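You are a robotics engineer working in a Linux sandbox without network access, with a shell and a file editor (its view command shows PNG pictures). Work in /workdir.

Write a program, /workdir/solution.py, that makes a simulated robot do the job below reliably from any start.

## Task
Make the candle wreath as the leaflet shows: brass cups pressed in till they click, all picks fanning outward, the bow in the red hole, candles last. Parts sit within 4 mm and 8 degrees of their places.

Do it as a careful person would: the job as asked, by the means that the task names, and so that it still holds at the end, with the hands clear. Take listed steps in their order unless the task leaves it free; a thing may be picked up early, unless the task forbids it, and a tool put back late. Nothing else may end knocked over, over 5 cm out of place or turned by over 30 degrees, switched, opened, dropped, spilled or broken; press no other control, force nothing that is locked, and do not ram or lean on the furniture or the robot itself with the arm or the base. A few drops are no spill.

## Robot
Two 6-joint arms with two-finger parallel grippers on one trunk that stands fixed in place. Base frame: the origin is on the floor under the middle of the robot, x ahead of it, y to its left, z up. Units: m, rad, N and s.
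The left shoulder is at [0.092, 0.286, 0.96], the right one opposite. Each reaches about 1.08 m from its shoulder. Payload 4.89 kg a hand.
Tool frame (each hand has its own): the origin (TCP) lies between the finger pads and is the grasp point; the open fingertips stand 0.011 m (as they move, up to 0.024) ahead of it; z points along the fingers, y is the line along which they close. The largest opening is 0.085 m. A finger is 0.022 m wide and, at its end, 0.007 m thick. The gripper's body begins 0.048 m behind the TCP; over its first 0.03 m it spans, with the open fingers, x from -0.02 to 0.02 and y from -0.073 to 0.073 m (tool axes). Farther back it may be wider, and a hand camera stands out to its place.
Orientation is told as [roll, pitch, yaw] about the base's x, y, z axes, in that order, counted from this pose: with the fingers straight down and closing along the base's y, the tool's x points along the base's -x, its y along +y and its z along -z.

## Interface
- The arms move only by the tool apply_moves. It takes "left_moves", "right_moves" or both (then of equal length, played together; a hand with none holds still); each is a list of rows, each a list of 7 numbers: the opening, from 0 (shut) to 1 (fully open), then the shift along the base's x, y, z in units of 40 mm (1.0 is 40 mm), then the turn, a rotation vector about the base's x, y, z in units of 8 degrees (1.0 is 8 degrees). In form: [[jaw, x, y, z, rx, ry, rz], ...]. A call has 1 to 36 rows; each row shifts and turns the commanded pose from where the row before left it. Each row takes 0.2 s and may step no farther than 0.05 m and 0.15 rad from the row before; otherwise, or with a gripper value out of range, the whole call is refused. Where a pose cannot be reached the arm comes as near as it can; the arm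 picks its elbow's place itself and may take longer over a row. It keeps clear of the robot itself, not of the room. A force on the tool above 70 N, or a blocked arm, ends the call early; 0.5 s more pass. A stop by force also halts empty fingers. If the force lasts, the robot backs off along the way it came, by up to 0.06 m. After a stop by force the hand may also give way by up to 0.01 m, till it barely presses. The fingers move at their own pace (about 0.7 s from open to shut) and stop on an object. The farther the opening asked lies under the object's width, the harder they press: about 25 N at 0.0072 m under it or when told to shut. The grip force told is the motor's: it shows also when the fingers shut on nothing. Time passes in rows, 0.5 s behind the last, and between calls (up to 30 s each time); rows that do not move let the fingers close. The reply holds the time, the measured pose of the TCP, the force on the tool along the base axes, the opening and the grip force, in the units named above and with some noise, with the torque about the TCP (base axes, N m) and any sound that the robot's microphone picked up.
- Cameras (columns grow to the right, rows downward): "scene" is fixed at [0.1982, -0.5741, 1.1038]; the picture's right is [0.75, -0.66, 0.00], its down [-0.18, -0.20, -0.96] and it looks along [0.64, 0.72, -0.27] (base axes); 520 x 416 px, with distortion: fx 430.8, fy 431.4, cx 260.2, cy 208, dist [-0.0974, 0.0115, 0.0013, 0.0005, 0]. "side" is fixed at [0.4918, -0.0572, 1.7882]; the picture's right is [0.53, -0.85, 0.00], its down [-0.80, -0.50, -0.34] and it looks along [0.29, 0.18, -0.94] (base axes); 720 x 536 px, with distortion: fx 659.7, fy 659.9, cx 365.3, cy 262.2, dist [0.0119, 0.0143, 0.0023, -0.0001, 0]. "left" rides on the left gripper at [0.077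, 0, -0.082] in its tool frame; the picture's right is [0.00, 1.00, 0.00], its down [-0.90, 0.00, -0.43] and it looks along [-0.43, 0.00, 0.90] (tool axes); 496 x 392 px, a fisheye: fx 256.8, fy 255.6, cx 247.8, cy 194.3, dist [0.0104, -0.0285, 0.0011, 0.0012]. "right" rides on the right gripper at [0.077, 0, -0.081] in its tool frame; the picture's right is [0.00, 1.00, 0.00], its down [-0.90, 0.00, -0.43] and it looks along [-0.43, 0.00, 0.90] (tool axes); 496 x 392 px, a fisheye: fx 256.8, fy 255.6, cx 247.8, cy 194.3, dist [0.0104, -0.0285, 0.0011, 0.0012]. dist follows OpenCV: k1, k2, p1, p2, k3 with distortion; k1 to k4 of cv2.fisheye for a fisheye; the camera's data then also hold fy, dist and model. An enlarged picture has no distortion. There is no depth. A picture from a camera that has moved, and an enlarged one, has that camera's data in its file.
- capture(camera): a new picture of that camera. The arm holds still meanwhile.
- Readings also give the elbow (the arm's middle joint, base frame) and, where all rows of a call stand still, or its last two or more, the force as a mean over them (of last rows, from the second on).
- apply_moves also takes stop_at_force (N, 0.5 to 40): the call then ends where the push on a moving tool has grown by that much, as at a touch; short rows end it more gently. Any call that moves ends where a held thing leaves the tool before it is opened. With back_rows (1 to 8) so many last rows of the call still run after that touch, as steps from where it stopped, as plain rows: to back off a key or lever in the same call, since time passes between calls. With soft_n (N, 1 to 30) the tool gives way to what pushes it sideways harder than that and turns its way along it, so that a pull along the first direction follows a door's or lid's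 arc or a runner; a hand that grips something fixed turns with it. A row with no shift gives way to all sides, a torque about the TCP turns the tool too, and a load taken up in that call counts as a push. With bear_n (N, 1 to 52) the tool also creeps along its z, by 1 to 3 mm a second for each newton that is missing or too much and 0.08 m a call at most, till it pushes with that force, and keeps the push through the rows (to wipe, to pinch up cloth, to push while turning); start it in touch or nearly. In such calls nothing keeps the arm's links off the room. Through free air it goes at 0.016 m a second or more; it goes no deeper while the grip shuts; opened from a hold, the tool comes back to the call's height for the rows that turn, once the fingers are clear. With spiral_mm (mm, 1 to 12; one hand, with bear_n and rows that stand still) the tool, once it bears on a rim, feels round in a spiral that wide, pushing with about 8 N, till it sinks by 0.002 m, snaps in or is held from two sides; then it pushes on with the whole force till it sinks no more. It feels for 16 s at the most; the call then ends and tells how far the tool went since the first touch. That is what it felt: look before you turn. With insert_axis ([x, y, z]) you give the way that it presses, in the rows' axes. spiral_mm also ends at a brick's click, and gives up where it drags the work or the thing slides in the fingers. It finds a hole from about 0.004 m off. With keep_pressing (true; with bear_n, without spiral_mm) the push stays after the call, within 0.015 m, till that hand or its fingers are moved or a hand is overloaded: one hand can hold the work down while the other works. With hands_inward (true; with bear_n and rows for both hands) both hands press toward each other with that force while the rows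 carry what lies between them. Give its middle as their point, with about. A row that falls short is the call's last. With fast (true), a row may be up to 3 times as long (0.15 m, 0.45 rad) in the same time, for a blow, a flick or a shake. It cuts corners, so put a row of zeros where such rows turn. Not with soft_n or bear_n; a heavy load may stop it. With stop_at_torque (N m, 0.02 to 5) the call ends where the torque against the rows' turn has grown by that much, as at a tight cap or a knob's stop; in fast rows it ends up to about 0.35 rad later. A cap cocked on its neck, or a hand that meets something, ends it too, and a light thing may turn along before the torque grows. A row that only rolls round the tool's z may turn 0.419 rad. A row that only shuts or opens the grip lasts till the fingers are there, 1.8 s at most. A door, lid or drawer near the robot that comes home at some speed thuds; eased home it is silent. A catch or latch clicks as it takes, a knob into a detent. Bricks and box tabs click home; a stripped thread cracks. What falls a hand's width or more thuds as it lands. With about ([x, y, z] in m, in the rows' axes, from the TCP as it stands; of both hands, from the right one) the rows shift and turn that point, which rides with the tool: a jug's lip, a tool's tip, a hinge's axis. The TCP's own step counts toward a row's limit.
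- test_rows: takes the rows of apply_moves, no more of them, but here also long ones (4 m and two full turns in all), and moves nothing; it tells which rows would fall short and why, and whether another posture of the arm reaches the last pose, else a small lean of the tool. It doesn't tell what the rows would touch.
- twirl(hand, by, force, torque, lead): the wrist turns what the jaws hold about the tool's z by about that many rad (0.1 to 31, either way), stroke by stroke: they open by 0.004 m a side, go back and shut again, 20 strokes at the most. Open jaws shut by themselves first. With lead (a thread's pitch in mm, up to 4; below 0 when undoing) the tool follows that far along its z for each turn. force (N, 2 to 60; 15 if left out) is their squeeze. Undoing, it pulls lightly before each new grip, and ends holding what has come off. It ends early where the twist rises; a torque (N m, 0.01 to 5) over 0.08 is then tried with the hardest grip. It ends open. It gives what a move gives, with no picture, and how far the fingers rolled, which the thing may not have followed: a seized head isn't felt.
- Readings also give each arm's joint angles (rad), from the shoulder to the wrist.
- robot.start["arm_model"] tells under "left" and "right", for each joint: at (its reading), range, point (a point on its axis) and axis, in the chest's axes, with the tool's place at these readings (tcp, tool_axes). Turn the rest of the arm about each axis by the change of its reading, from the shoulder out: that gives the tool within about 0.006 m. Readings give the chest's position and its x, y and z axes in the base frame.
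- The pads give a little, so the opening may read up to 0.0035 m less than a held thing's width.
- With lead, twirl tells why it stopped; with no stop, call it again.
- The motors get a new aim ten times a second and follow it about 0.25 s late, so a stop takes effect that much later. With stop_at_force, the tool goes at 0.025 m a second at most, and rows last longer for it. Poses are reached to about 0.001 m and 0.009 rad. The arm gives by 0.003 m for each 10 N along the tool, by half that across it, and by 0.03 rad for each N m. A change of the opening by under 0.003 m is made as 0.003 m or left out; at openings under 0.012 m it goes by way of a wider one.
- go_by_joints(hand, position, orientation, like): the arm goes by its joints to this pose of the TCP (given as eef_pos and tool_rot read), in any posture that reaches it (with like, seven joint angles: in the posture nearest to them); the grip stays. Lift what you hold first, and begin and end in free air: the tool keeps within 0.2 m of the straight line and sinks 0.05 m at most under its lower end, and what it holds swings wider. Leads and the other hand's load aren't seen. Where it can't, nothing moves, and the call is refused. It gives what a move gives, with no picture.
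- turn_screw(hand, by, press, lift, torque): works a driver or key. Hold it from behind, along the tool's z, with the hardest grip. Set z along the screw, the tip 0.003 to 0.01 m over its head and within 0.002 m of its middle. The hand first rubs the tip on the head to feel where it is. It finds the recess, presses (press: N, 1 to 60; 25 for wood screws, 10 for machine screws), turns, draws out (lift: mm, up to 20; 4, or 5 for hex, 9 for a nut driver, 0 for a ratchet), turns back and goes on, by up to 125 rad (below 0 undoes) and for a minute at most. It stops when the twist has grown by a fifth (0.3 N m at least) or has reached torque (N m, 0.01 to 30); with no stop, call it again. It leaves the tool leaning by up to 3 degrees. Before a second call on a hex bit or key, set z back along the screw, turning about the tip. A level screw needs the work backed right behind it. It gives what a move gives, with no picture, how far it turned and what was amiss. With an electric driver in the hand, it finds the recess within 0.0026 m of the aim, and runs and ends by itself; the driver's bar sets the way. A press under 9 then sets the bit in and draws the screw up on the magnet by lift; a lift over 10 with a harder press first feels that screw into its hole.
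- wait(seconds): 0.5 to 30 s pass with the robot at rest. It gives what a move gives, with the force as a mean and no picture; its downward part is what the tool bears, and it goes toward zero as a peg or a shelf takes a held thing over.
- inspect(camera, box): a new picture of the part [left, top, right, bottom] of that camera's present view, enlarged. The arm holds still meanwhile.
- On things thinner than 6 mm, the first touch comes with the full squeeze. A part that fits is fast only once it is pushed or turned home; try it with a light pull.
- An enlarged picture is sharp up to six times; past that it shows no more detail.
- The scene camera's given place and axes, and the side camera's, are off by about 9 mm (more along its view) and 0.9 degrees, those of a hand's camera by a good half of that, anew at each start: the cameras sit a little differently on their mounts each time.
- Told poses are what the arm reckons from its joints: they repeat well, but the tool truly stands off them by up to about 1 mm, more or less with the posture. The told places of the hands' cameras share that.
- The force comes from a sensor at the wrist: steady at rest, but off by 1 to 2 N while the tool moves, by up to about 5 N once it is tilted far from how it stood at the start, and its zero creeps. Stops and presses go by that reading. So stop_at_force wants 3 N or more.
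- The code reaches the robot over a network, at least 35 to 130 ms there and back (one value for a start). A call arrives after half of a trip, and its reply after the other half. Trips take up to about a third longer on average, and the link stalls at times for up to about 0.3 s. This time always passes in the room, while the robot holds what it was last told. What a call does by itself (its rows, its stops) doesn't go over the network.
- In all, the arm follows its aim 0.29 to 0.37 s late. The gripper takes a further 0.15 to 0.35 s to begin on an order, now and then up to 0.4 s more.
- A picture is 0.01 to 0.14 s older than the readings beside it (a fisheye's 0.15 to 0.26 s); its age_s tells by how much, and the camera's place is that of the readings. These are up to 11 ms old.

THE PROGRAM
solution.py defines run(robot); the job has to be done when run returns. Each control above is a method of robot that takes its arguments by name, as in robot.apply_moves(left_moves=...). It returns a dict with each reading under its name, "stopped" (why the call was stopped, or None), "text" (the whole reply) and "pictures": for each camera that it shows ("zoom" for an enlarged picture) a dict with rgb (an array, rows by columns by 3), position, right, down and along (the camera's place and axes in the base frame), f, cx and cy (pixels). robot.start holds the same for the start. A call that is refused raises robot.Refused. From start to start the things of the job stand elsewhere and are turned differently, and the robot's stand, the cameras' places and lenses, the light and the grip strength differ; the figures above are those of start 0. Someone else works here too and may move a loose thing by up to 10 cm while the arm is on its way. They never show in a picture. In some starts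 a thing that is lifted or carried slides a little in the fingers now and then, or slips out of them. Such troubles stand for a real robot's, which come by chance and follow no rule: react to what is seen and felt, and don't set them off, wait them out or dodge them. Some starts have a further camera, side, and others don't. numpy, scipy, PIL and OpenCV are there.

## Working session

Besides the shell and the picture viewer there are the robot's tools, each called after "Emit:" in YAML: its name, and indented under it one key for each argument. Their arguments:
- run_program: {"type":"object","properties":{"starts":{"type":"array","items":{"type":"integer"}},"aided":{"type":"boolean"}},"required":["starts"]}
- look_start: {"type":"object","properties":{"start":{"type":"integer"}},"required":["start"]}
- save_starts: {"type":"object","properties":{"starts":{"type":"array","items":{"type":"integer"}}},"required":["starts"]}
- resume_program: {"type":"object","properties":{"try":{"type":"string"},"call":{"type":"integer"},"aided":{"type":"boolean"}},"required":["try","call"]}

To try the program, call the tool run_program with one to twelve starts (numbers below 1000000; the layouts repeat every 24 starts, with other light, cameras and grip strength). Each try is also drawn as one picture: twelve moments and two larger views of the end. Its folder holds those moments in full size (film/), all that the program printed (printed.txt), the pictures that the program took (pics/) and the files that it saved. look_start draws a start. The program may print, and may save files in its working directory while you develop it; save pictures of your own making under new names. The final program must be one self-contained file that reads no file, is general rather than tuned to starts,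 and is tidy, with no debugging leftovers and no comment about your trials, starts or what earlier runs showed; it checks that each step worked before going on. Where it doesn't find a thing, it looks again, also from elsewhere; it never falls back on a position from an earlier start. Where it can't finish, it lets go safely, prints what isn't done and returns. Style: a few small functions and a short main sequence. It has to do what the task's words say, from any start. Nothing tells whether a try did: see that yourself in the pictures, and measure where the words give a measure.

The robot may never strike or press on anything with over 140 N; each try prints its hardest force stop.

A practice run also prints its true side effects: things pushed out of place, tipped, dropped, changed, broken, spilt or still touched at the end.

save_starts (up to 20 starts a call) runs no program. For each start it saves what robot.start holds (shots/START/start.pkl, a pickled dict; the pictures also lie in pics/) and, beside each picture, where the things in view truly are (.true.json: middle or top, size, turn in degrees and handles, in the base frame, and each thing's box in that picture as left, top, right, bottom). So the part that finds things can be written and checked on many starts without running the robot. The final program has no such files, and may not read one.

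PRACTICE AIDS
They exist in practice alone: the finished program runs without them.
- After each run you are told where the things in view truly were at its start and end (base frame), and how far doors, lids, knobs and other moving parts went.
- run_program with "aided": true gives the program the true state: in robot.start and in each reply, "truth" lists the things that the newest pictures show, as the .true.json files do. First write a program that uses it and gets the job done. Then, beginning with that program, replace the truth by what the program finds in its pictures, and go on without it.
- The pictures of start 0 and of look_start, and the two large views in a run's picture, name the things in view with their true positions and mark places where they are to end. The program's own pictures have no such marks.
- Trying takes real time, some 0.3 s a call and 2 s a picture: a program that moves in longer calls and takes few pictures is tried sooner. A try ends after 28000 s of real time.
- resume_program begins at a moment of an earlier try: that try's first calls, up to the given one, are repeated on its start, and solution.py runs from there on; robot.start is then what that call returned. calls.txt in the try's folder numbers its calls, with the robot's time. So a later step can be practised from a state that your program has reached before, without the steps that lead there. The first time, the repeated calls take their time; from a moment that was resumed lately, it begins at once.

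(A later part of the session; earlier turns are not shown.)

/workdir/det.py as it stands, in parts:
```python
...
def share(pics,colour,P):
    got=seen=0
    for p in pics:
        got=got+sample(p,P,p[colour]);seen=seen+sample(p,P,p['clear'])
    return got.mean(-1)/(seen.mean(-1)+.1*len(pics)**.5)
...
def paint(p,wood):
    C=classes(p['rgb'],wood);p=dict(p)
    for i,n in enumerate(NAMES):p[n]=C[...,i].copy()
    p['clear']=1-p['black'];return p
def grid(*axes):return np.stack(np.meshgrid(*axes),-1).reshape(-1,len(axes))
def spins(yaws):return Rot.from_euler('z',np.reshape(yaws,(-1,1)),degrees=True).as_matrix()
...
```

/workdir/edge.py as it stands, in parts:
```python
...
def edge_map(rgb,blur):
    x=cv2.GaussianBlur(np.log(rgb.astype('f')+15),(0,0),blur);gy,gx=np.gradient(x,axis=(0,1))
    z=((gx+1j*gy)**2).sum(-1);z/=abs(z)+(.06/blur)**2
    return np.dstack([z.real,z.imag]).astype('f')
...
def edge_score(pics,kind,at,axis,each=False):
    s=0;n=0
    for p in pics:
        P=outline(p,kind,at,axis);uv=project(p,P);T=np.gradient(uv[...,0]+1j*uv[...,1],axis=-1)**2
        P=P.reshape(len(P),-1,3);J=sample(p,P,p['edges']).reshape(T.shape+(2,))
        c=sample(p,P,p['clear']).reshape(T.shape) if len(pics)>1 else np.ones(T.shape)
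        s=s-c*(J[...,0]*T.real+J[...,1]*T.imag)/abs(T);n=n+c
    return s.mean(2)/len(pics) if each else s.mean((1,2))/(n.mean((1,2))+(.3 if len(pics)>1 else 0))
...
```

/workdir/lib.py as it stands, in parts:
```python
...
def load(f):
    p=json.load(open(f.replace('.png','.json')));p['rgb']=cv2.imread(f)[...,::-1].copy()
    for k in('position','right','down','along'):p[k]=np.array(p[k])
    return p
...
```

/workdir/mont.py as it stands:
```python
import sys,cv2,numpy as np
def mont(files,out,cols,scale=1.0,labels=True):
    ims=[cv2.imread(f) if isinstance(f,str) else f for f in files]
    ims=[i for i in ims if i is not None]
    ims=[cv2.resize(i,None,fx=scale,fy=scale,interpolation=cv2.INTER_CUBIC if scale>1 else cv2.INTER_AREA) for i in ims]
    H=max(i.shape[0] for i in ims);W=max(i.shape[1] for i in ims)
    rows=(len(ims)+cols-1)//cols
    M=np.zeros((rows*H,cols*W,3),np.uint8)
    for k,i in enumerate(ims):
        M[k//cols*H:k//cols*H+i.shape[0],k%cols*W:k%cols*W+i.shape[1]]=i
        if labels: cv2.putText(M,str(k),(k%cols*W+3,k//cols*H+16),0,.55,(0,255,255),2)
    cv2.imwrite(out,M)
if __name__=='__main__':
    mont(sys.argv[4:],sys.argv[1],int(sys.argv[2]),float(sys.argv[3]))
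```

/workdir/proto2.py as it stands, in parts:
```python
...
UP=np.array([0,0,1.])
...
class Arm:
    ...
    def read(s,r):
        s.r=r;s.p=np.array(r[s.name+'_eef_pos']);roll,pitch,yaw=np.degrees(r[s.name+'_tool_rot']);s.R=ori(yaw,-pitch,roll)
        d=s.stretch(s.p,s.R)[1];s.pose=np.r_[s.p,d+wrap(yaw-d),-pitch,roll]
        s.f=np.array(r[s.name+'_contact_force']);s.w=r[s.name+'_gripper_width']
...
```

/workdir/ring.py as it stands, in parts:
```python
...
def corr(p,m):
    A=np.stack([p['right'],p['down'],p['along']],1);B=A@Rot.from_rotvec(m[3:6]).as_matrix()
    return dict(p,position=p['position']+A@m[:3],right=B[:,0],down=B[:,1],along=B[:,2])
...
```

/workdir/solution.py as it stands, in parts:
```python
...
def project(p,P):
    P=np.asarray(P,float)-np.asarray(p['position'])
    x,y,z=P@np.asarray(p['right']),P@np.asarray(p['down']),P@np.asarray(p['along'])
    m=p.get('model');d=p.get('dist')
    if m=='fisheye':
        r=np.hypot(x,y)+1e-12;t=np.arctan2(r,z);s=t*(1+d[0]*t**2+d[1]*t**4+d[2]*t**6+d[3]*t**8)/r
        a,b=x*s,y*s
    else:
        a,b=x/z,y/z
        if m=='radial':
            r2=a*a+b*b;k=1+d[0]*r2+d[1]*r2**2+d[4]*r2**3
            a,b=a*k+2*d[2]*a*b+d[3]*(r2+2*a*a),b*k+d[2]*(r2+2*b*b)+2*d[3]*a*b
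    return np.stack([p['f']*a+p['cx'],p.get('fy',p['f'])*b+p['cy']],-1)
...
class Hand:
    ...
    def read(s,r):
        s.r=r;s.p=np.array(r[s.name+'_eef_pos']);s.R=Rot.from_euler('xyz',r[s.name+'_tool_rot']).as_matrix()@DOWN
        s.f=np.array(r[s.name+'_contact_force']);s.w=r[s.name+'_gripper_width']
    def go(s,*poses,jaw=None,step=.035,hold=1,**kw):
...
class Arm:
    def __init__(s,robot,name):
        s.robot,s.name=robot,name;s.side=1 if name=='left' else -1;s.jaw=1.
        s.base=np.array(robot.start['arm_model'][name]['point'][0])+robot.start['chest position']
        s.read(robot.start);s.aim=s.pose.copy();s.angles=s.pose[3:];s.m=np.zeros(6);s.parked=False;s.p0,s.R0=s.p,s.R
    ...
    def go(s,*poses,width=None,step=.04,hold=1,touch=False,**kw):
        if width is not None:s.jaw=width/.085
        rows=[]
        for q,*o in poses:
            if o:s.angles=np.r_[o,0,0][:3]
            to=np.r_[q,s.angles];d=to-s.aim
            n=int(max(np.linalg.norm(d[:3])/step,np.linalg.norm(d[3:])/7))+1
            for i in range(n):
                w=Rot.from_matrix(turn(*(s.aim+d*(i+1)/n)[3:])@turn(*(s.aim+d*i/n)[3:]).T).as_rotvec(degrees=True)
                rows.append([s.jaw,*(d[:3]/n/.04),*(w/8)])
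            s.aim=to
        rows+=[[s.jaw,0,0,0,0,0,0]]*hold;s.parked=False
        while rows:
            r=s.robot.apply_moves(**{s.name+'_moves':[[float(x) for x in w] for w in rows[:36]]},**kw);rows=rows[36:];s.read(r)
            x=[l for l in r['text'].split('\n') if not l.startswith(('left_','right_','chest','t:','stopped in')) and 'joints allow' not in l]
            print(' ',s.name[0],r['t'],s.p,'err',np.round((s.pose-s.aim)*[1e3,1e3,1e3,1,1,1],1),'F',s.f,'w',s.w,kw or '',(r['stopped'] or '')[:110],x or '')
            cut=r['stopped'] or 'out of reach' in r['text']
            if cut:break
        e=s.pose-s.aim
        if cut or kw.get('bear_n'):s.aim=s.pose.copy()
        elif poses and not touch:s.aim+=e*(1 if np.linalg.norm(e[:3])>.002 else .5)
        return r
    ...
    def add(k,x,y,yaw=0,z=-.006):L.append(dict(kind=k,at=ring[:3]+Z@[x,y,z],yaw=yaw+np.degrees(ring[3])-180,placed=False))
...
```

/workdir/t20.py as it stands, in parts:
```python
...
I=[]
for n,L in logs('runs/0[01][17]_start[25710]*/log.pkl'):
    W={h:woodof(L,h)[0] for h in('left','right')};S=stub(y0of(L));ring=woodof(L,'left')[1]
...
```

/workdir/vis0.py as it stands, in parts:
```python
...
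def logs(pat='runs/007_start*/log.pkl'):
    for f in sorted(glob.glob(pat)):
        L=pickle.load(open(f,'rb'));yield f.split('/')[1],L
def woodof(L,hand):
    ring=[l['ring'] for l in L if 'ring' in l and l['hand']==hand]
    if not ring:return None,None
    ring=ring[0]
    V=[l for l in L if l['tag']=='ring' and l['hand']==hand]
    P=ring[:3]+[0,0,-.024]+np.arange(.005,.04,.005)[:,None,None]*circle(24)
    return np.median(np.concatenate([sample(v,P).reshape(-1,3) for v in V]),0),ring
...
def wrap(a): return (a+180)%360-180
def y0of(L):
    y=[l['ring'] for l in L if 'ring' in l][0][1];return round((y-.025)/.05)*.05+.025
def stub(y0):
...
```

View /workdir/v/a.png

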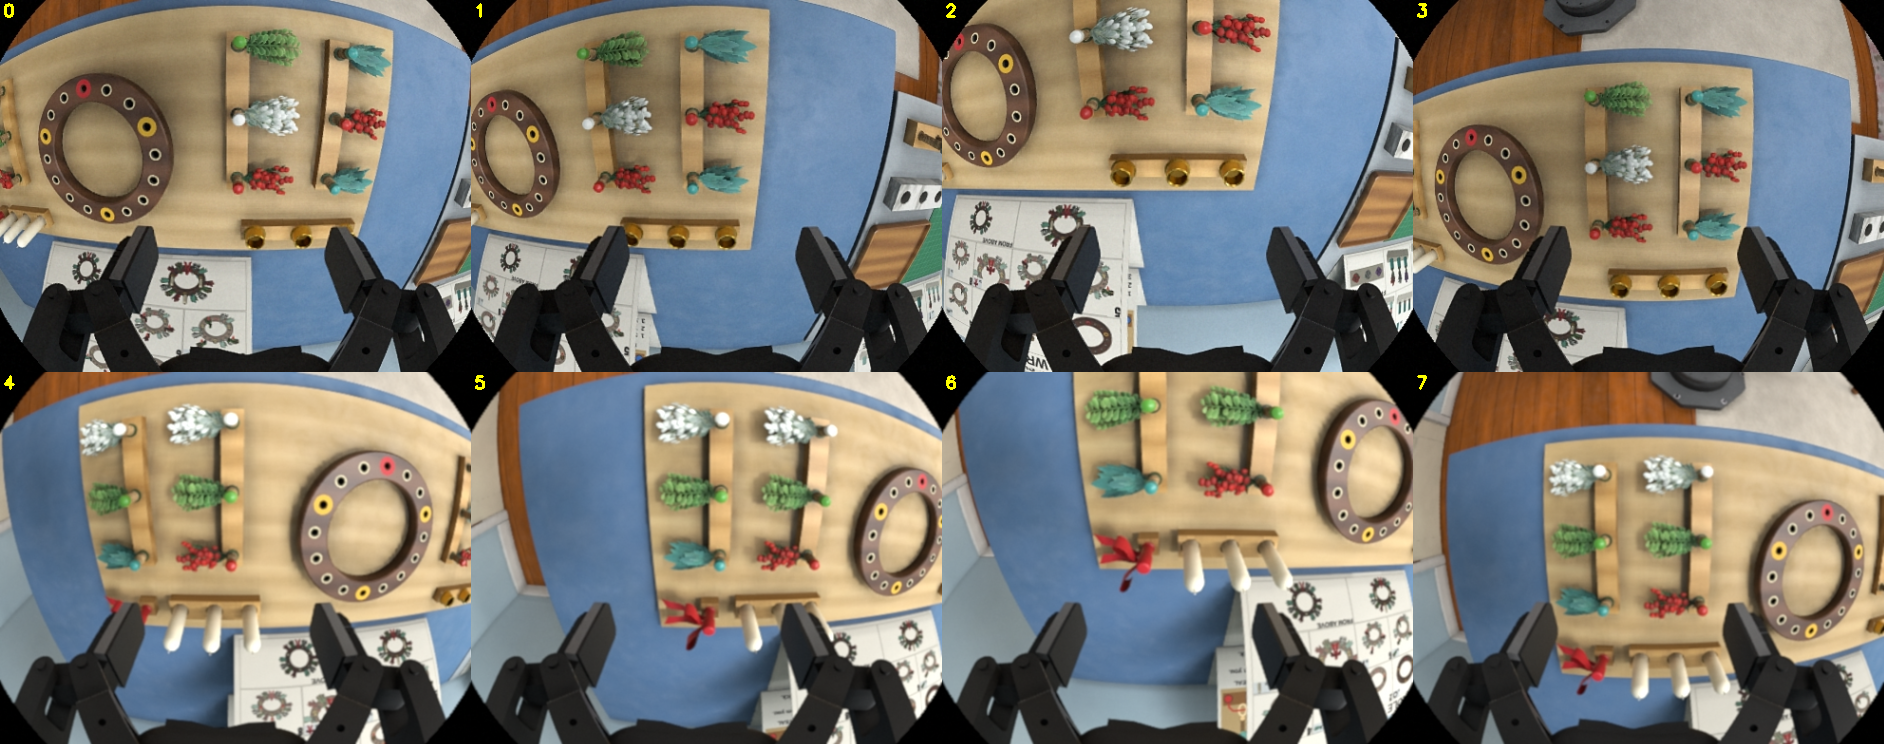

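```bash
cd /workdir && cat > t21.py <<'EOF'
for f in('vis0','col','det','edge'):exec(open(f+'.py').read())
np.set_printoptions(precision=1,suppress=True,linewidth=200)
N=dict(bow=1)
for n,L in logs('runs/0[01][17]_start[25710]*/log.pkl'):
    W={h:woodof(L,h)[0] for h in('left','right')};S=stub(y0of(L));ring=woodof(L,'left')[1]
    if W['right'] is None:continue
    P=[paint(corr(l,l['m']),W[l['hand']]) for l in L if l['tag']=='survey']
    for p in P:p['edges']=edge_map(p['rgb'],.9)
    cells=grid(np.arange(-.2,.17,.003),np.arange(-.46,.46,.003),[0]);cells=ring[:3]+cells[np.hypot(*cells.T[:2])>.13]
    out=[];t=time.time()
    for k,m in MODELS.items():
        C=cells+UP*m['seat'];c=np.concatenate([share(P,m['colour'],x[:,None]+m['core']) for x in np.array_split(C,4)])
        C=C[c>.45];c=c[c>.45];e=edge_score(P,k,C,UP);s=e*c;R=[]
        ys=np.arange(0,360,5)
        if k not in('cup','candle'):
            C=C[s>.08];s=s[s>.08]
            F=np.array([share(P,m['colour'],C[:,None]+m['body']@R.T)-share(P,m['colour'],C[:,None]+m['gap']@R.T) for R in spins(ys)]);s=s*F.max(0)
        for _ in range(N.get(k,3)+1):
            i=s.argmax();q=min(S,key=lambda s:np.linalg.norm(s['at']-C[i]))
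            R.append((s[i],np.linalg.norm((C[i]-q['at'])[:2])*1e3,abs(wrap(ys[F[:,i].argmax()]-q['yaw'])) if k not in('cup','candle') else 0,q['kind']));s[np.linalg.norm(C-C[i],axis=1)<.025]=-1
        out.append('%s %.2f/%.2f(%s) e%.0f y%.0f'%(k,R[-2][0],R[-1][0],R[-1][3][:3],max(r[1] for r in R[:-1]),max(r[2] for r in R[:-1])))
    print(n,round(time.time()-t,1),' | '.join(out))
EOF
python3 t21.py
```

```text
007_start0 4.2 willow 0.10/0.04(wil) e4 y0 | bud 0.21/0.06(bud) e4 y5 | fern 0.15/0.06(fer) e3 y5 | berry 0.16/0.10(bow) e6 y5 | bow 0.38/0.09(ber) e2 y0 | cup 0.33/0.04(cup) e6 y0 | candle 0.39/0.20(can) e3 y0
007_start10 3.7 willow 0.32/0.04(wil) e2 y0 | bud 0.33/0.08(can) e3 y0 | fern 0.33/0.04(fer) e2 y5 | berry 0.25/0.14(bow) e3 y0 | bow 0.36/0.11(ber) e5 y5 | cup 0.33/-1.00(cup) e3 y0 | candle 0.46/0.15(bud) e1 y0
007_start5 3.5 willow 0.34/0.06(wil) e4 y0 | bud 0.30/0.08(can) e4 y0 | fern 0.27/0.04(wil) e3 y5 | berry 0.24/0.14(bow) e3 y5 | bow 0.37/0.12(ber) e4 y0 | cup 0.40/0.01(cup) e2 y0 | candle 0.39/0.14(can) e1 y0
011_start2 3.6 willow 0.27/0.06(wil) e4 y5 | bud 0.30/0.06(can) e2 y5 | fern 0.27/0.05(fer) e3 y5 | berry 0.20/0.13(bow) e4 y5 | bow 0.31/0.11(ber) e4 y0 | cup 0.37/0.00(cup) e4 y0 | candle 0.32/0.15(bud) e2 y0
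011_start7 3.7 willow 0.34/0.06(wil) e3 y0 | bud 0.34/0.07(can) e2 y5 | fern 0.26/0.05(fer) e2 y5 | berry 0.24/0.11(bow) e5 y5 | bow 0.32/0.11(ber) e3 y0 | cup 0.38/0.01(cup) e3 y0 | candle 0.37/0.16(bud) e2 y0
```

```bash
cd /workdir && python3 - <<'EOF'
import pickle
from mont import mont
L=pickle.load(open('runs/011_start7/log.pkl','rb'))
G=[l for l in L if l['tag']=='grip'];H=[l for l in L if l['tag']=='hover']
ix=[0,3,7,13,15,16]
mont([G[i]['rgb'][...,::-1].copy() for i in ix]+[H[i]['rgb'][...,::-1].copy() for i in ix],'v/a.png',6,.66)
EOF
```

```text
(no output)
```

View /workdir/v/a.png

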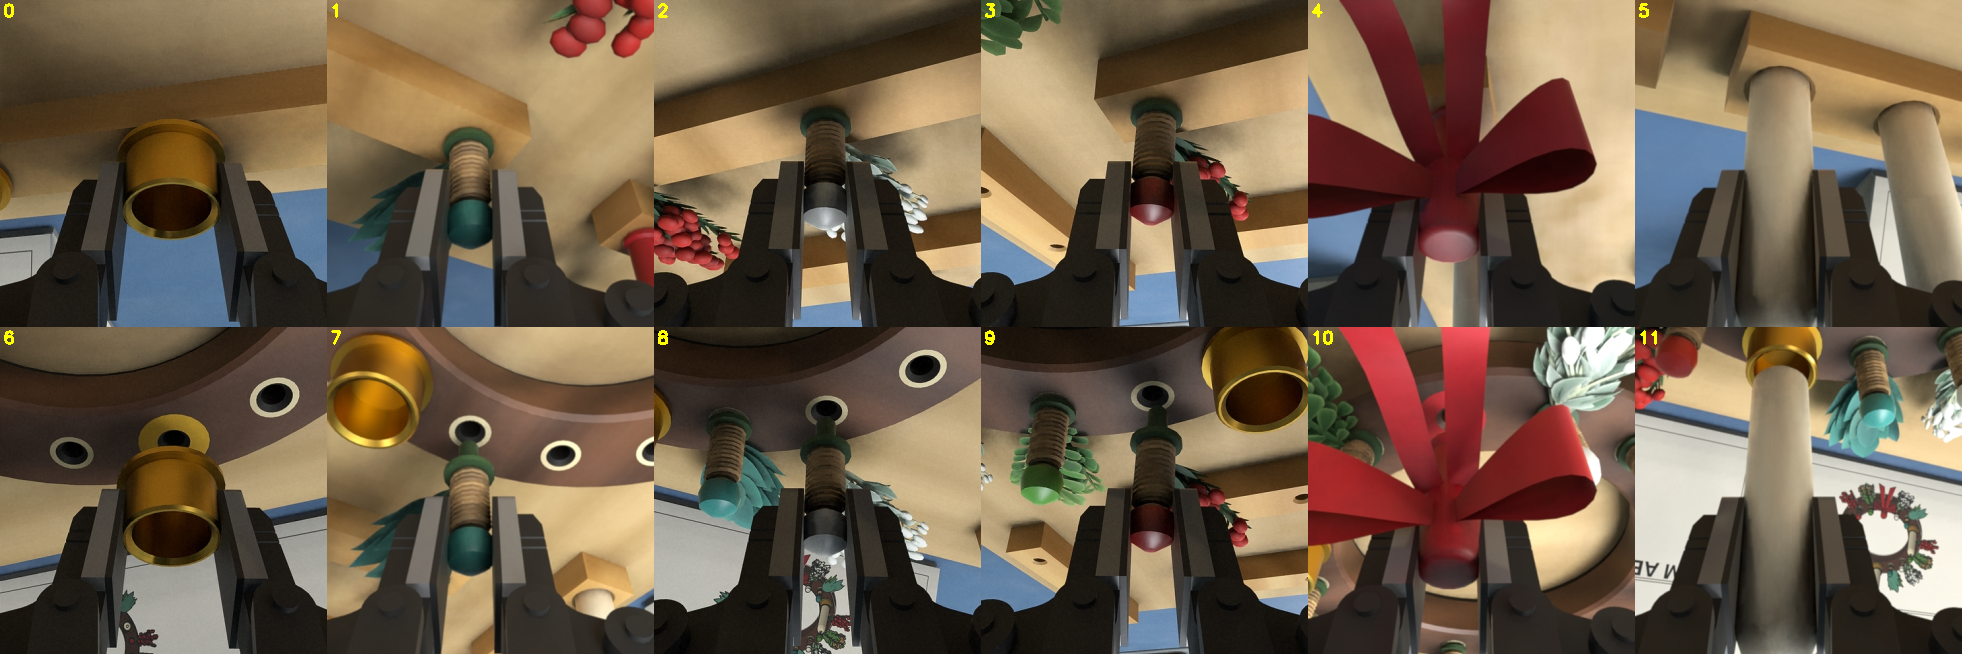

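```bash
cd /workdir && mkdir -p src && cat > src/a_head.py <<'EOF'
"""Builds the candle wreath from what the two hand cameras see.

Lengths are in metres unless marked mm, angles in degrees. A part's place is the middle
of its foot, and its yaw is the way its spray (foliage or ribbon tails) points.
"""
import itertools
from dataclasses import dataclass, field, replace

import cv2
import numpy as np
from scipy.optimize import least_squares
from scipy.spatial.transform import Rotation

# The leaflet's steps and their holes, counted counter-clockwise from the red hole.
LEAFLET = [("cup", (8, 3, 13)), ("willow", (4, 9, 14)), ("bud", (5, 10, 15)),
           ("fern", (6, 11, 1)), ("berry", (7, 12, 2)), ("bow", (0,)), ("candle", (8, 3, 13))]
RING_RADIUS = 0.095
RING_HEIGHT = 0.024
CUP_FLOOR = 0.005
LEAFLET_BEHIND = 0.18       # from the ring's middle to the leaflet's stand
TRAVEL = 0.145              # height of the empty hand over the ring
FULL_OPEN = 0.085
UP = np.array([0.0, 0.0, 1.0])


class Trouble(Exception):
    """A step cannot be finished."""


# ---------------------------------------------------------------- geometry

def wrap(angle):
    return (angle + 180) % 360 - 180


def unit(v):
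    return v / np.linalg.norm(v, axis=-1, keepdims=True)


def turn(yaw, tilt=0.0, roll=0.0):
    """Rotation matrix; a positive tilt swings a downward pointer towards the yaw."""
    return Rotation.from_euler("ZYX", [yaw, -tilt, roll], degrees=True).as_matrix()


def tool_axes(*angles):
    return turn(*angles) * [-1, 1, -1]


def circle(count):
    angle = np.arange(count) * 2 * np.pi / count
    return np.stack([np.cos(angle), np.sin(angle), 0 * angle], axis=1)


def grid(*axes):
    return np.stack(np.meshgrid(*axes), axis=-1).reshape(-1, len(axes))


def square(reach, count):
    return grid(*[np.linspace(-reach, reach, count)] * 2, [0])


def peak(places, scores):
    """The place of the best score, smoothed over its near equals, and that score."""
    weight = np.exp((scores - scores.max()) / 0.015)
    return weight @ places / weight.sum(), scores.max()


def holes(ring):
    """The 16 holes of a ring given as x, y, z of its top's middle and the red hole's bearing."""
    return ring[:3] + RING_RADIUS * circle(16) @ turn(ring[3]).T


# ---------------------------------------------------------------- the parts' shapes (mm)

def near(radius, height):
    """The half of a rim that faces the camera."""
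    angle = np.linspace(0.25, np.pi - 0.25, 10)
    return [np.c_[radius * np.cos(angle), -radius * np.sin(angle), np.full(10, height)]]


def far(radius, height):
    return near(-radius, height)


def sides(radius, low, high):
    return [np.linspace([x, 0, low], [x, 0, high], 10) for x in (radius, -radius)]


def mirrored(*points):
    return [(x, side * y, *rest) for x, y, *rest in points for side in (1, -1)]


def discs(radius, *heights):
    return np.vstack([radius * circle(6) + height * UP for height in heights])


@dataclass
class Shape:
    colour: str
    width: float            # between the fingers
    grip: float             # fingertips over the foot
    seat: float             # foot in the rack, from the ring's top
    peg: float              # depth of the insertion
    core: np.ndarray        # points of its colour round the axis
    outline: list           # edges round the axis
    bulk: list              # upright cylinders that enclose it: x, y, radius, height
    spray: list = None      # points of its colour off the axis
    gaps: list = None       # points beside the spray
    leaves: tuple = None    # the spray's height, and the degrees its middle lies off the yaw


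PICK = Shape(
    "", width=14, grip=18, seat=-6, peg=14, core=discs(4, 31),
    outline=near(8.2, 0) + near(6, 4.5) + sides(6.2, 5, 22) + near(6, 27.3) + near(5.8, 34)
    + far(6.2, 34.3),
    bulk=[(0, 0, 7, 37), (16, 0, 7, 13), (28, 0, 13, 18), (42, 0, 18, 21),
          *mirrored((55, 8, 15, 21))],
    spray=mirrored((22, 3, 6), (32, 8, 6), (42, 3, 6), (42, 10, 6), (52, 3, 6), (52, 14, 6),
                   (60, 3, 6)),
    gaps=mirrored((-14, 4, 31), (-9, 11, 31), (0, 14, 31), (18, 22, 6), (35, 27, 6), (55, 31, 6),
                  (82, 10, 6)))
SHAPES = {
    "willow": replace(PICK, colour="teal", leaves=(10.5, -1.4)),
    "bud": replace(PICK, colour="white", leaves=(7.5, 0.3)),
    "fern": replace(PICK, colour="green", leaves=(7.5, -0.5)),
    "berry": replace(PICK, colour="red", leaves=(11, 0.9)),
    "bow": Shape(
        "red", width=17, grip=19, seat=-6, peg=14, core=discs(4, 20, 40),
        outline=near(8.3, 0) + sides(7, 5, 20) + sides(8.5, 29, 42) + far(7.8, 44.6),
        bulk=[(0, 0, 8.5, 45), (16, 0, 6, 40),
              *mirrored((22, 14, 6, 48), (32, 26, 8, 54), (40, 12, 10, 15), (60, 20, 10, 8))],
        spray=mirrored((30, 8, 14), (42, 12, 9), (52, 15, 6), (60, 18, 4), (18, 14, 38)),
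        gaps=mirrored((-18, 5, 38), (-16, 12, 20), (52, 1, 6), (62, 3, 4), (60, 31, 4),
                      (78, 20, 4)),
        leaves=(6, 0)),
    "cup": Shape(
        "brass", width=28, grip=5, seat=-6, peg=14, core=discs(10, 20),
        outline=near(16.2, 2) + sides(14, 5, 20) + far(14, 21.5) + far(10.8, 20.6)
        + near(12.2, 21.6),
        bulk=[(0, 0, 16.5, 3), (0, 0, 14, 22)]),
    "candle": Shape(
        "white", width=21, grip=50, seat=-23, peg=17, core=discs(6, 70, 85),
        outline=near(13, 17) + sides(10.5, 22, 50) + sides(10.5, 52, 80) + far(8.6, 91.5),
        bulk=[(0, 0, 10.5, 98)]),
}


def mm(values):
    return np.asarray(values, float) / 1000


@dataclass(eq=False)
class Part:
    kind: str
    at: np.ndarray
    yaw: float = 0.0
    in_ring: bool = False
    score: float = 0.0

    @property
    def shape(self):
        return SHAPES[self.kind]

    @property
    def lean(self):
        """The spray's weight tips a pick in its hole, and the ring's holes have more play."""
        return 0.0 if self.shape.spray is None else 7.5 if self.in_ring else 2.5

    @property
    def axes(self):
        return turn(self.yaw, -self.lean)


EOF
cat > src/b_vision.py <<'EOF'
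# ---------------------------------------------------------------- pictures

# Colours as logarithms of red/green, blue/green and green, each taken against the board's wood.
SHADES = {
    "red": [(0.7, 0.18, -1.0), (1.0, 0.25, -1.4)],
    "teal": [(-0.52, 0.22, -0.3), (-0.8, 0.23, -0.2)],
    "green": [(-0.33, -0.22, -0.3), (-0.6, -0.48, -0.1)],
    "white": [(-0.15, 0.24, 0.1), (-0.07, 0.13, -0.2), (-0.2, 0.18, -0.4)],
    "brass": [(0.14, -0.55, 0.0), (0.17, -0.9, -0.5)],
    "collar": [(-0.32, -0.03, -1.2)],
    "wood": [(0.0, 0.0, 0.0), (0.07, -0.13, -0.4), (0.04, -0.08, -1.0)],
    "ring": [(0.13, 0.12, -0.8)],
    "table": [(-0.42, 0.55, -0.3), (-0.45, 0.6, -1.0)],
    "floor": [(0.5, -0.45, -0.8)],
    "hand": [(-0.12, 0.2, -1.5)],
}


def camera_axes(pic):
    return np.stack([pic["right"], pic["down"], pic["along"]], axis=1)


def remount(pic, error):
    """The picture with its camera shifted and turned by a mounting error."""
    axes = camera_axes(pic)
    right, down, along = (axes @ Rotation.from_rotvec(error[3:]).as_matrix()).T
    return dict(pic, position=pic["position"] + axes @ error[:3], right=right, down=down,
                along=along)


def project(pic, points):
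    local = (np.asarray(points) - pic["position"]) @ camera_axes(pic)
    scale = 1 / local[..., 2]
    if pic.get("model") == "fisheye":
        off_axis = np.hypot(local[..., 0], local[..., 1]) + 1e-12
        angle = np.arctan2(off_axis, local[..., 2])
        scale = angle * np.polyval([*pic["dist"][::-1], 1], angle ** 2) / off_axis
    focal = [pic["f"], pic.get("fy", pic["f"])]
    return local[..., :2] * scale[..., None] * focal + [pic["cx"], pic["cy"]]


def fisheye_rays(pic, pixels):
    flat = (pixels - [pic["cx"], pic["cy"]]) / [pic["f"], pic["fy"]]
    angle = bent = np.linalg.norm(flat, axis=1) + 1e-9
    for _ in range(8):
        angle = bent / np.polyval([*pic["dist"][::-1], 1], angle ** 2)
    return np.c_[flat * (np.sin(angle) / bent)[:, None], np.cos(angle)] @ camera_axes(pic).T


def sample(pic, layer, points):
    """A layer of the picture at rows of points in the room; zero outside the picture."""
    pixels = project(pic, points).astype(np.float32)
    rows = pixels.reshape(len(pixels), -1, 2)
    values = [cv2.remap(layer, rows[i:i + 30000], None, cv2.INTER_LINEAR)
              for i in range(0, len(rows), 30000)]
    return np.concatenate(values).reshape(pixels.shape[:-1] + layer.shape[2:])


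def colour_layers(rgb, wood):
    """For each shade, how likely each pixel is to have it."""
    log = np.log((cv2.GaussianBlur(rgb.astype(np.float32), (0, 0), 0.7) + 6) / (wood + 6))
    red, green, blue = log.astype(np.float32).transpose(2, 0, 1)
    off = np.array([np.min([(red - green - r) ** 2 + (blue - green - b) ** 2
                            + 0.04 * (green - g) ** 2 for r, b, g in shades], axis=0)
                    for shades in SHADES.values()])
    likely = np.exp((off.min(axis=0) - off) / 0.012)
    return dict(zip(SHADES, likely / likely.sum(axis=0)))


def edge_layer(rgb, blur):
    """Edge strength (0 to 1) and direction, with the angle doubled so that the sign drops out."""
    smooth = cv2.GaussianBlur(np.log(rgb.astype(np.float32) + 15), (0, 0), blur)
    down, across = np.gradient(smooth, axis=(0, 1))
    edge = ((across + 1j * down) ** 2).sum(axis=2)
    edge /= abs(edge) + (0.06 / blur) ** 2
    return np.dstack([edge.real, edge.imag]).astype(np.float32)


# ---------------------------------------------------------------- the ring

def dark_spots(pic):
    """Where the rays through small dark spots meet a level one metre under the camera."""
    grey = np.log(pic["rgb"].max(axis=2).astype(np.float32) + 20)
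    dip = np.max([cv2.GaussianBlur(grey, (0, 0), 1.8 * size) - cv2.GaussianBlur(grey, (0, 0), size)
                  for size in (1.2, 1.8, 2.7, 4)], axis=0)
    rows, columns = np.nonzero((dip == cv2.dilate(dip, np.ones((7, 7)))) & (dip > 0.12))
    rays = fisheye_rays(pic, np.c_[columns, rows][np.argsort(-dip[rows, columns])[:150]])
    rays = rays[rays[:, 2] < -0.3]
    return (rays[:, 0] + 1j * rays[:, 1]) / -rays[:, 2]


def spot_ring(pic):
    """A first guess at the ring from the best circle of 16 dark spots, or None."""
    spots, steps = dark_spots(pic), np.exp(2j * np.pi * np.arange(16) / 16)
    best, fit = 9, None
    for spot in spots:
        spokes = (spots - spot) / (steps[3] - 1)
        spokes = spokes[(abs(spokes) > RING_RADIUS / 0.7) & (abs(spokes) < RING_RADIUS / 0.12)]
        for spoke in spokes:
            misses = abs((spot + spoke * (steps - 1))[:, None] - spots) / abs(spoke)
            score = np.exp(-(misses.min(axis=1) / 0.08) ** 2).sum()
            if score > best:
                hit = misses.min(axis=1) < 0.1
                best, fit = score, np.polyfit(steps[hit], spots[misses.argmin(axis=1)[hit]], 1)
    if fit is None:
        return None
    spoke, middle = fit
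    middle = pic["position"] + RING_RADIUS / abs(spoke) * np.array([middle.real, middle.imag, -1])
    return np.r_[middle, np.degrees(np.angle(spoke))]


def red_hole(pics, ring):
    """The number of the red hole: the one that has the three yellow ones where the cups go."""
    marks = holes(ring)[:, None] + 0.0095 * circle(16)
    red, green, _ = sum(np.median(sample(pic, pic["rgb"], marks), axis=1) for pic in pics).T
    return np.argmax(red - 2 * green + sum(np.roll(green, -hole) for hole in LEAFLET[0][1]) / 3)


def hole_middle(pic, guess, reach):
    """The middle of a hole's round rim near the guess, or None."""
    grey = cv2.GaussianBlur(pic["rgb"].max(axis=2).astype(np.float32), (0, 0), 0.7)
    rim, radii = circle(32), np.arange(0.004, 0.007, 0.0001)
    places = (guess + square(reach, 41))[:, None]
    contrast = sample(pic, grey, places + 0.0067 * rim) - sample(pic, grey, places + 0.0043 * rim)
    middle = places[contrast.mean(axis=1).argmax(), 0]
    for _ in range(2):
        spokes = sample(pic, grey, middle + radii[:, None] * rim[:, None])
        rise = np.gradient(spokes, axis=1).clip(0) ** 4 + 1e-9
        edge = rise @ radii / rise.sum(axis=1)
        fit = np.linalg.lstsq(rim + UP, edge, rcond=None)[0]
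        middle = middle + fit * [1, 1, 0]
    is_round = np.std(edge - (rim + UP) @ fit) < 0.0003 and abs(fit[2] - 0.0055) < 0.0006
    return middle if is_round else None


def fit_ring(pics, ring):
    """The ring and the camera's mounting error that suit the holes in all pictures, or None."""
    def misfit(state, seen):
        offs = [project(remount(pic, state[4:]), holes(state)[numbers]) - pixels
                for pic, numbers, pixels in seen]
        return np.r_[np.concatenate(offs).ravel(), state[4:7] / 0.003, state[7:] / 0.008]

    state = np.r_[ring, np.zeros(6)]
    for reach in (0.017, 0.003):
        seen = []
        for pic in pics:
            view = remount(pic, state[4:])
            middles = [hole_middle(view, hole, reach) for hole in holes(state)]
            numbers = [i for i, middle in enumerate(middles) if middle is not None]
            if len(numbers) > 3:
                seen.append((pic, numbers, project(view, [middles[i] for i in numbers])))
        if len(seen) < 3:
            return None
        state = least_squares(misfit, state, args=(seen,), loss="soft_l1", f_scale=0.5,
                              x_scale="jac").x
    return (state[:4], state[4:]) if np.median(abs(misfit(state, seen))) < 1 else None


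# ---------------------------------------------------------------- the parts

def colour_share(pics, colour, points):
    """For each row of points, the share of those in sight that have the colour."""
    have = sum(sample(pic, pic[colour], points) for pic in pics).mean(axis=-1)
    in_sight = sum(sample(pic, pic["clear"], points) for pic in pics).mean(axis=-1)
    return have / (in_sight + 0.1 * len(pics) ** 0.5)


def outline_score(pic, shape, feet, axis):
    """How well the picture's edges run along the shape's outline, for each place of its foot."""
    axis = np.broadcast_to(axis, feet.shape)
    across = unit(np.cross(axis, feet + 0.02 * axis - pic["position"]))
    frames = np.stack([across, np.cross(across, axis), axis], axis=1)
    points = feet[:, None, None] + mm(shape.outline) @ frames[:, None]
    along = np.gradient(project(pic, points) @ [1, 1j], axis=-1) ** 2
    edge = sample(pic, pic["edges"], points) @ [1, 1j]
    return -(edge * along.conj() / abs(along)).real.mean(axis=(1, 2))


def candidates(pics, kind, feet):
    """The likeliest places for a kind of part, by its colour, its outline and its spray."""
    shape = SHAPES[kind]
    scores = colour_share(pics, shape.colour, feet[:, None] + mm(shape.core))
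    feet, scores = feet[scores > 0.45], scores[scores > 0.45]
    if not len(feet):
        return []
    in_sight = [sample(pic, pic["clear"], feet[:, None] + mm(shape.core)).mean(axis=1)
                for pic in pics]
    scores = scores * sum(weight * outline_score(pic, shape, feet, UP)
                          for pic, weight in zip(pics, in_sight)) / (sum(in_sight) + 0.3)
    yaws = np.zeros(len(feet))
    if shape.spray:
        def share(points, yaw):
            return colour_share(pics, shape.colour, feet[:, None] + mm(points) @ turn(yaw).T)
        fans = np.array([share(shape.spray, yaw) - share(shape.gaps, yaw)
                         for yaw in range(0, 360, 5)])
        yaws, scores = 5.0 * fans.argmax(axis=0), scores * fans.max(axis=0).clip(0)
    return [Part(kind, feet[i], yaws[i], score=scores[i]) for i in np.flatnonzero(scores > 0.1)]


def find_parts(pics, ring, wanted):
    """The best matches outside the ring for the wanted kinds, no two of them in one place."""
    cells = grid(np.arange(-0.2, LEAFLET_BEHIND, 0.003), np.arange(-0.46, 0.46, 0.003), [0])
    cells = ring[:3] + cells[np.linalg.norm(cells, axis=1) > 0.14] @ turn(ring[3] + 180).T
    matches = [part for kind in set(wanted)
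               for part in candidates(pics, kind, cells + UP * mm(SHAPES[kind].seat))]
    found = []
    for part in sorted(matches, key=lambda part: -part.score):
        if (sum(other.kind == part.kind for other in found) < wanted.count(part.kind)
                and all(np.linalg.norm((part.at - other.at)[:2]) > 0.04 for other in found)):
            found.append(part)
    return found


def spray_yaw(pic, part):
    """The yaw that centres the part's spray, or None if no spray shows."""
    (height, skew), yaw = part.shape.leaves, part.yaw
    points = mm(grid(np.linspace(30, 70, 20), np.linspace(-28, 28, 57), [height]))
    for _ in range(4):
        places = part.at + points @ turn(yaw, -part.lean).T
        x, y, _ = points[sample(pic, pic[part.shape.colour], places[None])[0] > 0.5].T
        if len(x) < 0.15 * len(points):
            return None
        yaw += np.degrees(x @ y / (x @ x))
    return yaw - skew


def locate(pic, part):
    """The part with its foot where a close-up shows it, at the same height, or None."""
    at, axis = part.at, part.axes[:, 2]
    for reach in (0.01, 0.0012):
        feet = at + square(reach, 27)
        at, score = peak(feet, outline_score(pic, part.shape, feet, axis))
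    colour = sample(pic, pic[part.shape.colour], (at + mm(part.shape.core) @ part.axes.T)[None])
    return replace(part, at=at, score=score) if score > 0.5 and colour.mean() > 0.3 else None


EOF
cat > src/c_arm.py <<'EOF'
# ---------------------------------------------------------------- an arm and its camera

class Arm:
    """Poses are x, y, z of the TCP and the yaw, tilt and roll of the tool."""

    def __init__(self, robot, name):
        self.robot, self.name, self.side = robot, name, 1 if name == "left" else -1
        self.shoulder = np.add(robot.start["arm_model"][name]["point"][0],
                               robot.start["chest position"])
        self.read(robot.start)
        self.aim, self.goal = self.pose.copy(), self.pose.copy()
        self.start_place, self.start_axes = self.place, self.axes
        self.opening, self.parked = FULL_OPEN, False
        self.ring, self.wood, self.mount = None, None, np.zeros(6)

    def read(self, reply):
        roll, pitch, yaw = np.degrees(reply[self.name + "_tool_rot"])
        self.place = np.array(reply[self.name + "_eef_pos"])
        self.axes = tool_axes(yaw, -pitch, roll)
        bearing = self.stretch(self.place, self.axes)[1]
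        self.pose = np.r_[self.place, bearing + wrap(yaw - bearing), -pitch, roll]
        self.width = reply[self.name + "_gripper_width"]

    def stretch(self, place, axes):
        """How far the arm stretches to its wrist for a pose, and the arm's bearing."""
        wrist = place - 0.242 * axes[:, 2] - self.shoulder
        bearing = (np.arctan2(wrist[1], wrist[0])
                   + self.side * np.arcsin(0.134 / max(0.135, np.hypot(*wrist[:2]))))
        ahead = np.array([np.cos(bearing), np.sin(bearing), 0])
        wrist = wrist - 0.1 * unit(np.cross(axes[:, 2], np.cross(UP, ahead)))
        return np.hypot(wrist @ ahead, wrist[2]), np.degrees(bearing)

    def rows_to(self, pose, step):
        change = pose - self.aim
        count = int(max(np.linalg.norm(change[:3]) / step, np.linalg.norm(change[3:]) / 7)) + 1
        turns = [turn(*angles[3:]) for angles in np.linspace(self.aim, pose, count + 1)]
        self.aim = pose.copy()
        return [[*(change[:3] / count / 0.04),
                 *Rotation.from_matrix(new @ old.T).as_rotvec(degrees=True) / 8]
                for old, new in zip(turns, turns[1:])]

    def go(self, *poses, opening=None, step=0.04, rest=1, **options):
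        """Moves through poses, or places with the tool turned as it is; returns the last reply."""
        self.opening = self.opening if opening is None else opening
        self.parked, rows = False, []
        for pose in poses:
            self.goal = np.r_[pose, self.goal[len(pose):]]
            rows += self.rows_to(self.goal, step)
        rows = [[self.opening / FULL_OPEN, *map(float, row)] for row in rows + [[0] * 6] * rest]
        for first in range(0, len(rows), 36):
            options[self.name + "_moves"] = rows[first:first + 36]
            reply = self.robot.apply_moves(**options)
            self.read(reply)
            if reply["stopped"] or "out of reach" in reply["text"] or "bear_n" in options:
                self.aim = self.pose.copy()
                return reply
        if poses and rest:
            lag = self.pose - self.aim
            self.aim += lag if np.linalg.norm(lag[:3]) > 0.002 else lag / 2
        return reply

    def travel(self, *poses, **options):
        """A move through free air."""
        stopped = self.go(*poses, **options)["stopped"]
        if stopped:
            raise Trouble(f"the {self.name} arm was stopped: {stopped}")

    def park(self):
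        if not self.parked:
            self.travel([0.5, 0.48 * self.side, 1.03, 0, 0, 0])
        self.parked = True

    def face(self, point, yaw, tilt, distance):
        """Points the camera at a point, tilting more if that is needed to reach; True if done."""
        for tilt in range(tilt, 45, 4):
            axes = tool_axes(yaw, tilt)
            place = point - axes @ (distance * np.array([-0.33, 0, 0.94]) + [0.077, 0, -0.082])
            if self.stretch(place, axes)[0] < 0.8:
                self.travel([*place, yaw, tilt, 0])
                return True
        return False

    def picture(self, point=None, half=85):
        """The camera's whole view, or so many pixels round a point enlarged."""
        if point is None:
            pic = self.robot.capture(camera=self.name)["pictures"][self.name]
        else:
            as_at_start = self.start_place + self.start_axes @ self.axes.T @ (point - self.place)
            whole = self.robot.start["pictures"][self.name]
            size = np.array(whole["rgb"].shape[1::-1]) - 1
            middle = project(whole, as_at_start).clip(0, size)
            box = np.r_[(middle - half).clip(0), (middle + half).clip(0, size)]
            pic = self.robot.inspect(camera=self.name, box=[int(edge) for edge in box])
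            pic = pic["pictures"]["zoom"]
        pic = remount(pic, self.mount)
        if self.wood is not None:
            pic.update(colour_layers(pic["rgb"], self.wood))
            pic["clear"] = 1 - pic["hand"]
            pic["edges"] = edge_layer(pic["rgb"], 0.9 if point is None else 1.3)
        return pic


EOF
cat > src/d_plan.py <<'EOF'
# ---------------------------------------------------------------- choosing a grip

def pillars(parts):
    """The upright cylinders that enclose the parts: x, y, top and radius."""
    return np.array([[*(part.at + turn(part.yaw) @ [x, y, height]), radius] for part in parts
                     for x, y, radius, height in mm(part.shape.bulk)]).reshape(-1, 4)


def hand_hull(opening):
    """Points on the fingers, the gripper's body and the camera, in the tool's frame."""
    finger = [(0, 24), (7, 24), (13, 15), (15, 0), (17, -12), (20, -25), (31, -25)]
    points = mirrored(*[(x, 500 * opening + y, z) for x in (-11, 0, 11) for y, z in finger])
    points += [(x, y, -48) for x in (-20, 20) for y in (-70, -35, 0, 35, 70)]
    points += [(77 + 0.9 * a + 0.43 * back, y, -82 + 0.43 * a - 0.9 * back)
               for a in (-24, 0, 24) for y in (-24, 0, 24) for back in (-3, 28)]
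    return mm(points)


def clearance(points, obstacles):
    beside = np.linalg.norm(points[:, None, :2] - obstacles[:, :2], axis=2) - obstacles[:, 3]
    above = points[:, None, 2] - obstacles[:, 2]
    gaps = np.where((beside > 0) & (above > 0), np.hypot(beside, above), np.maximum(beside, above))
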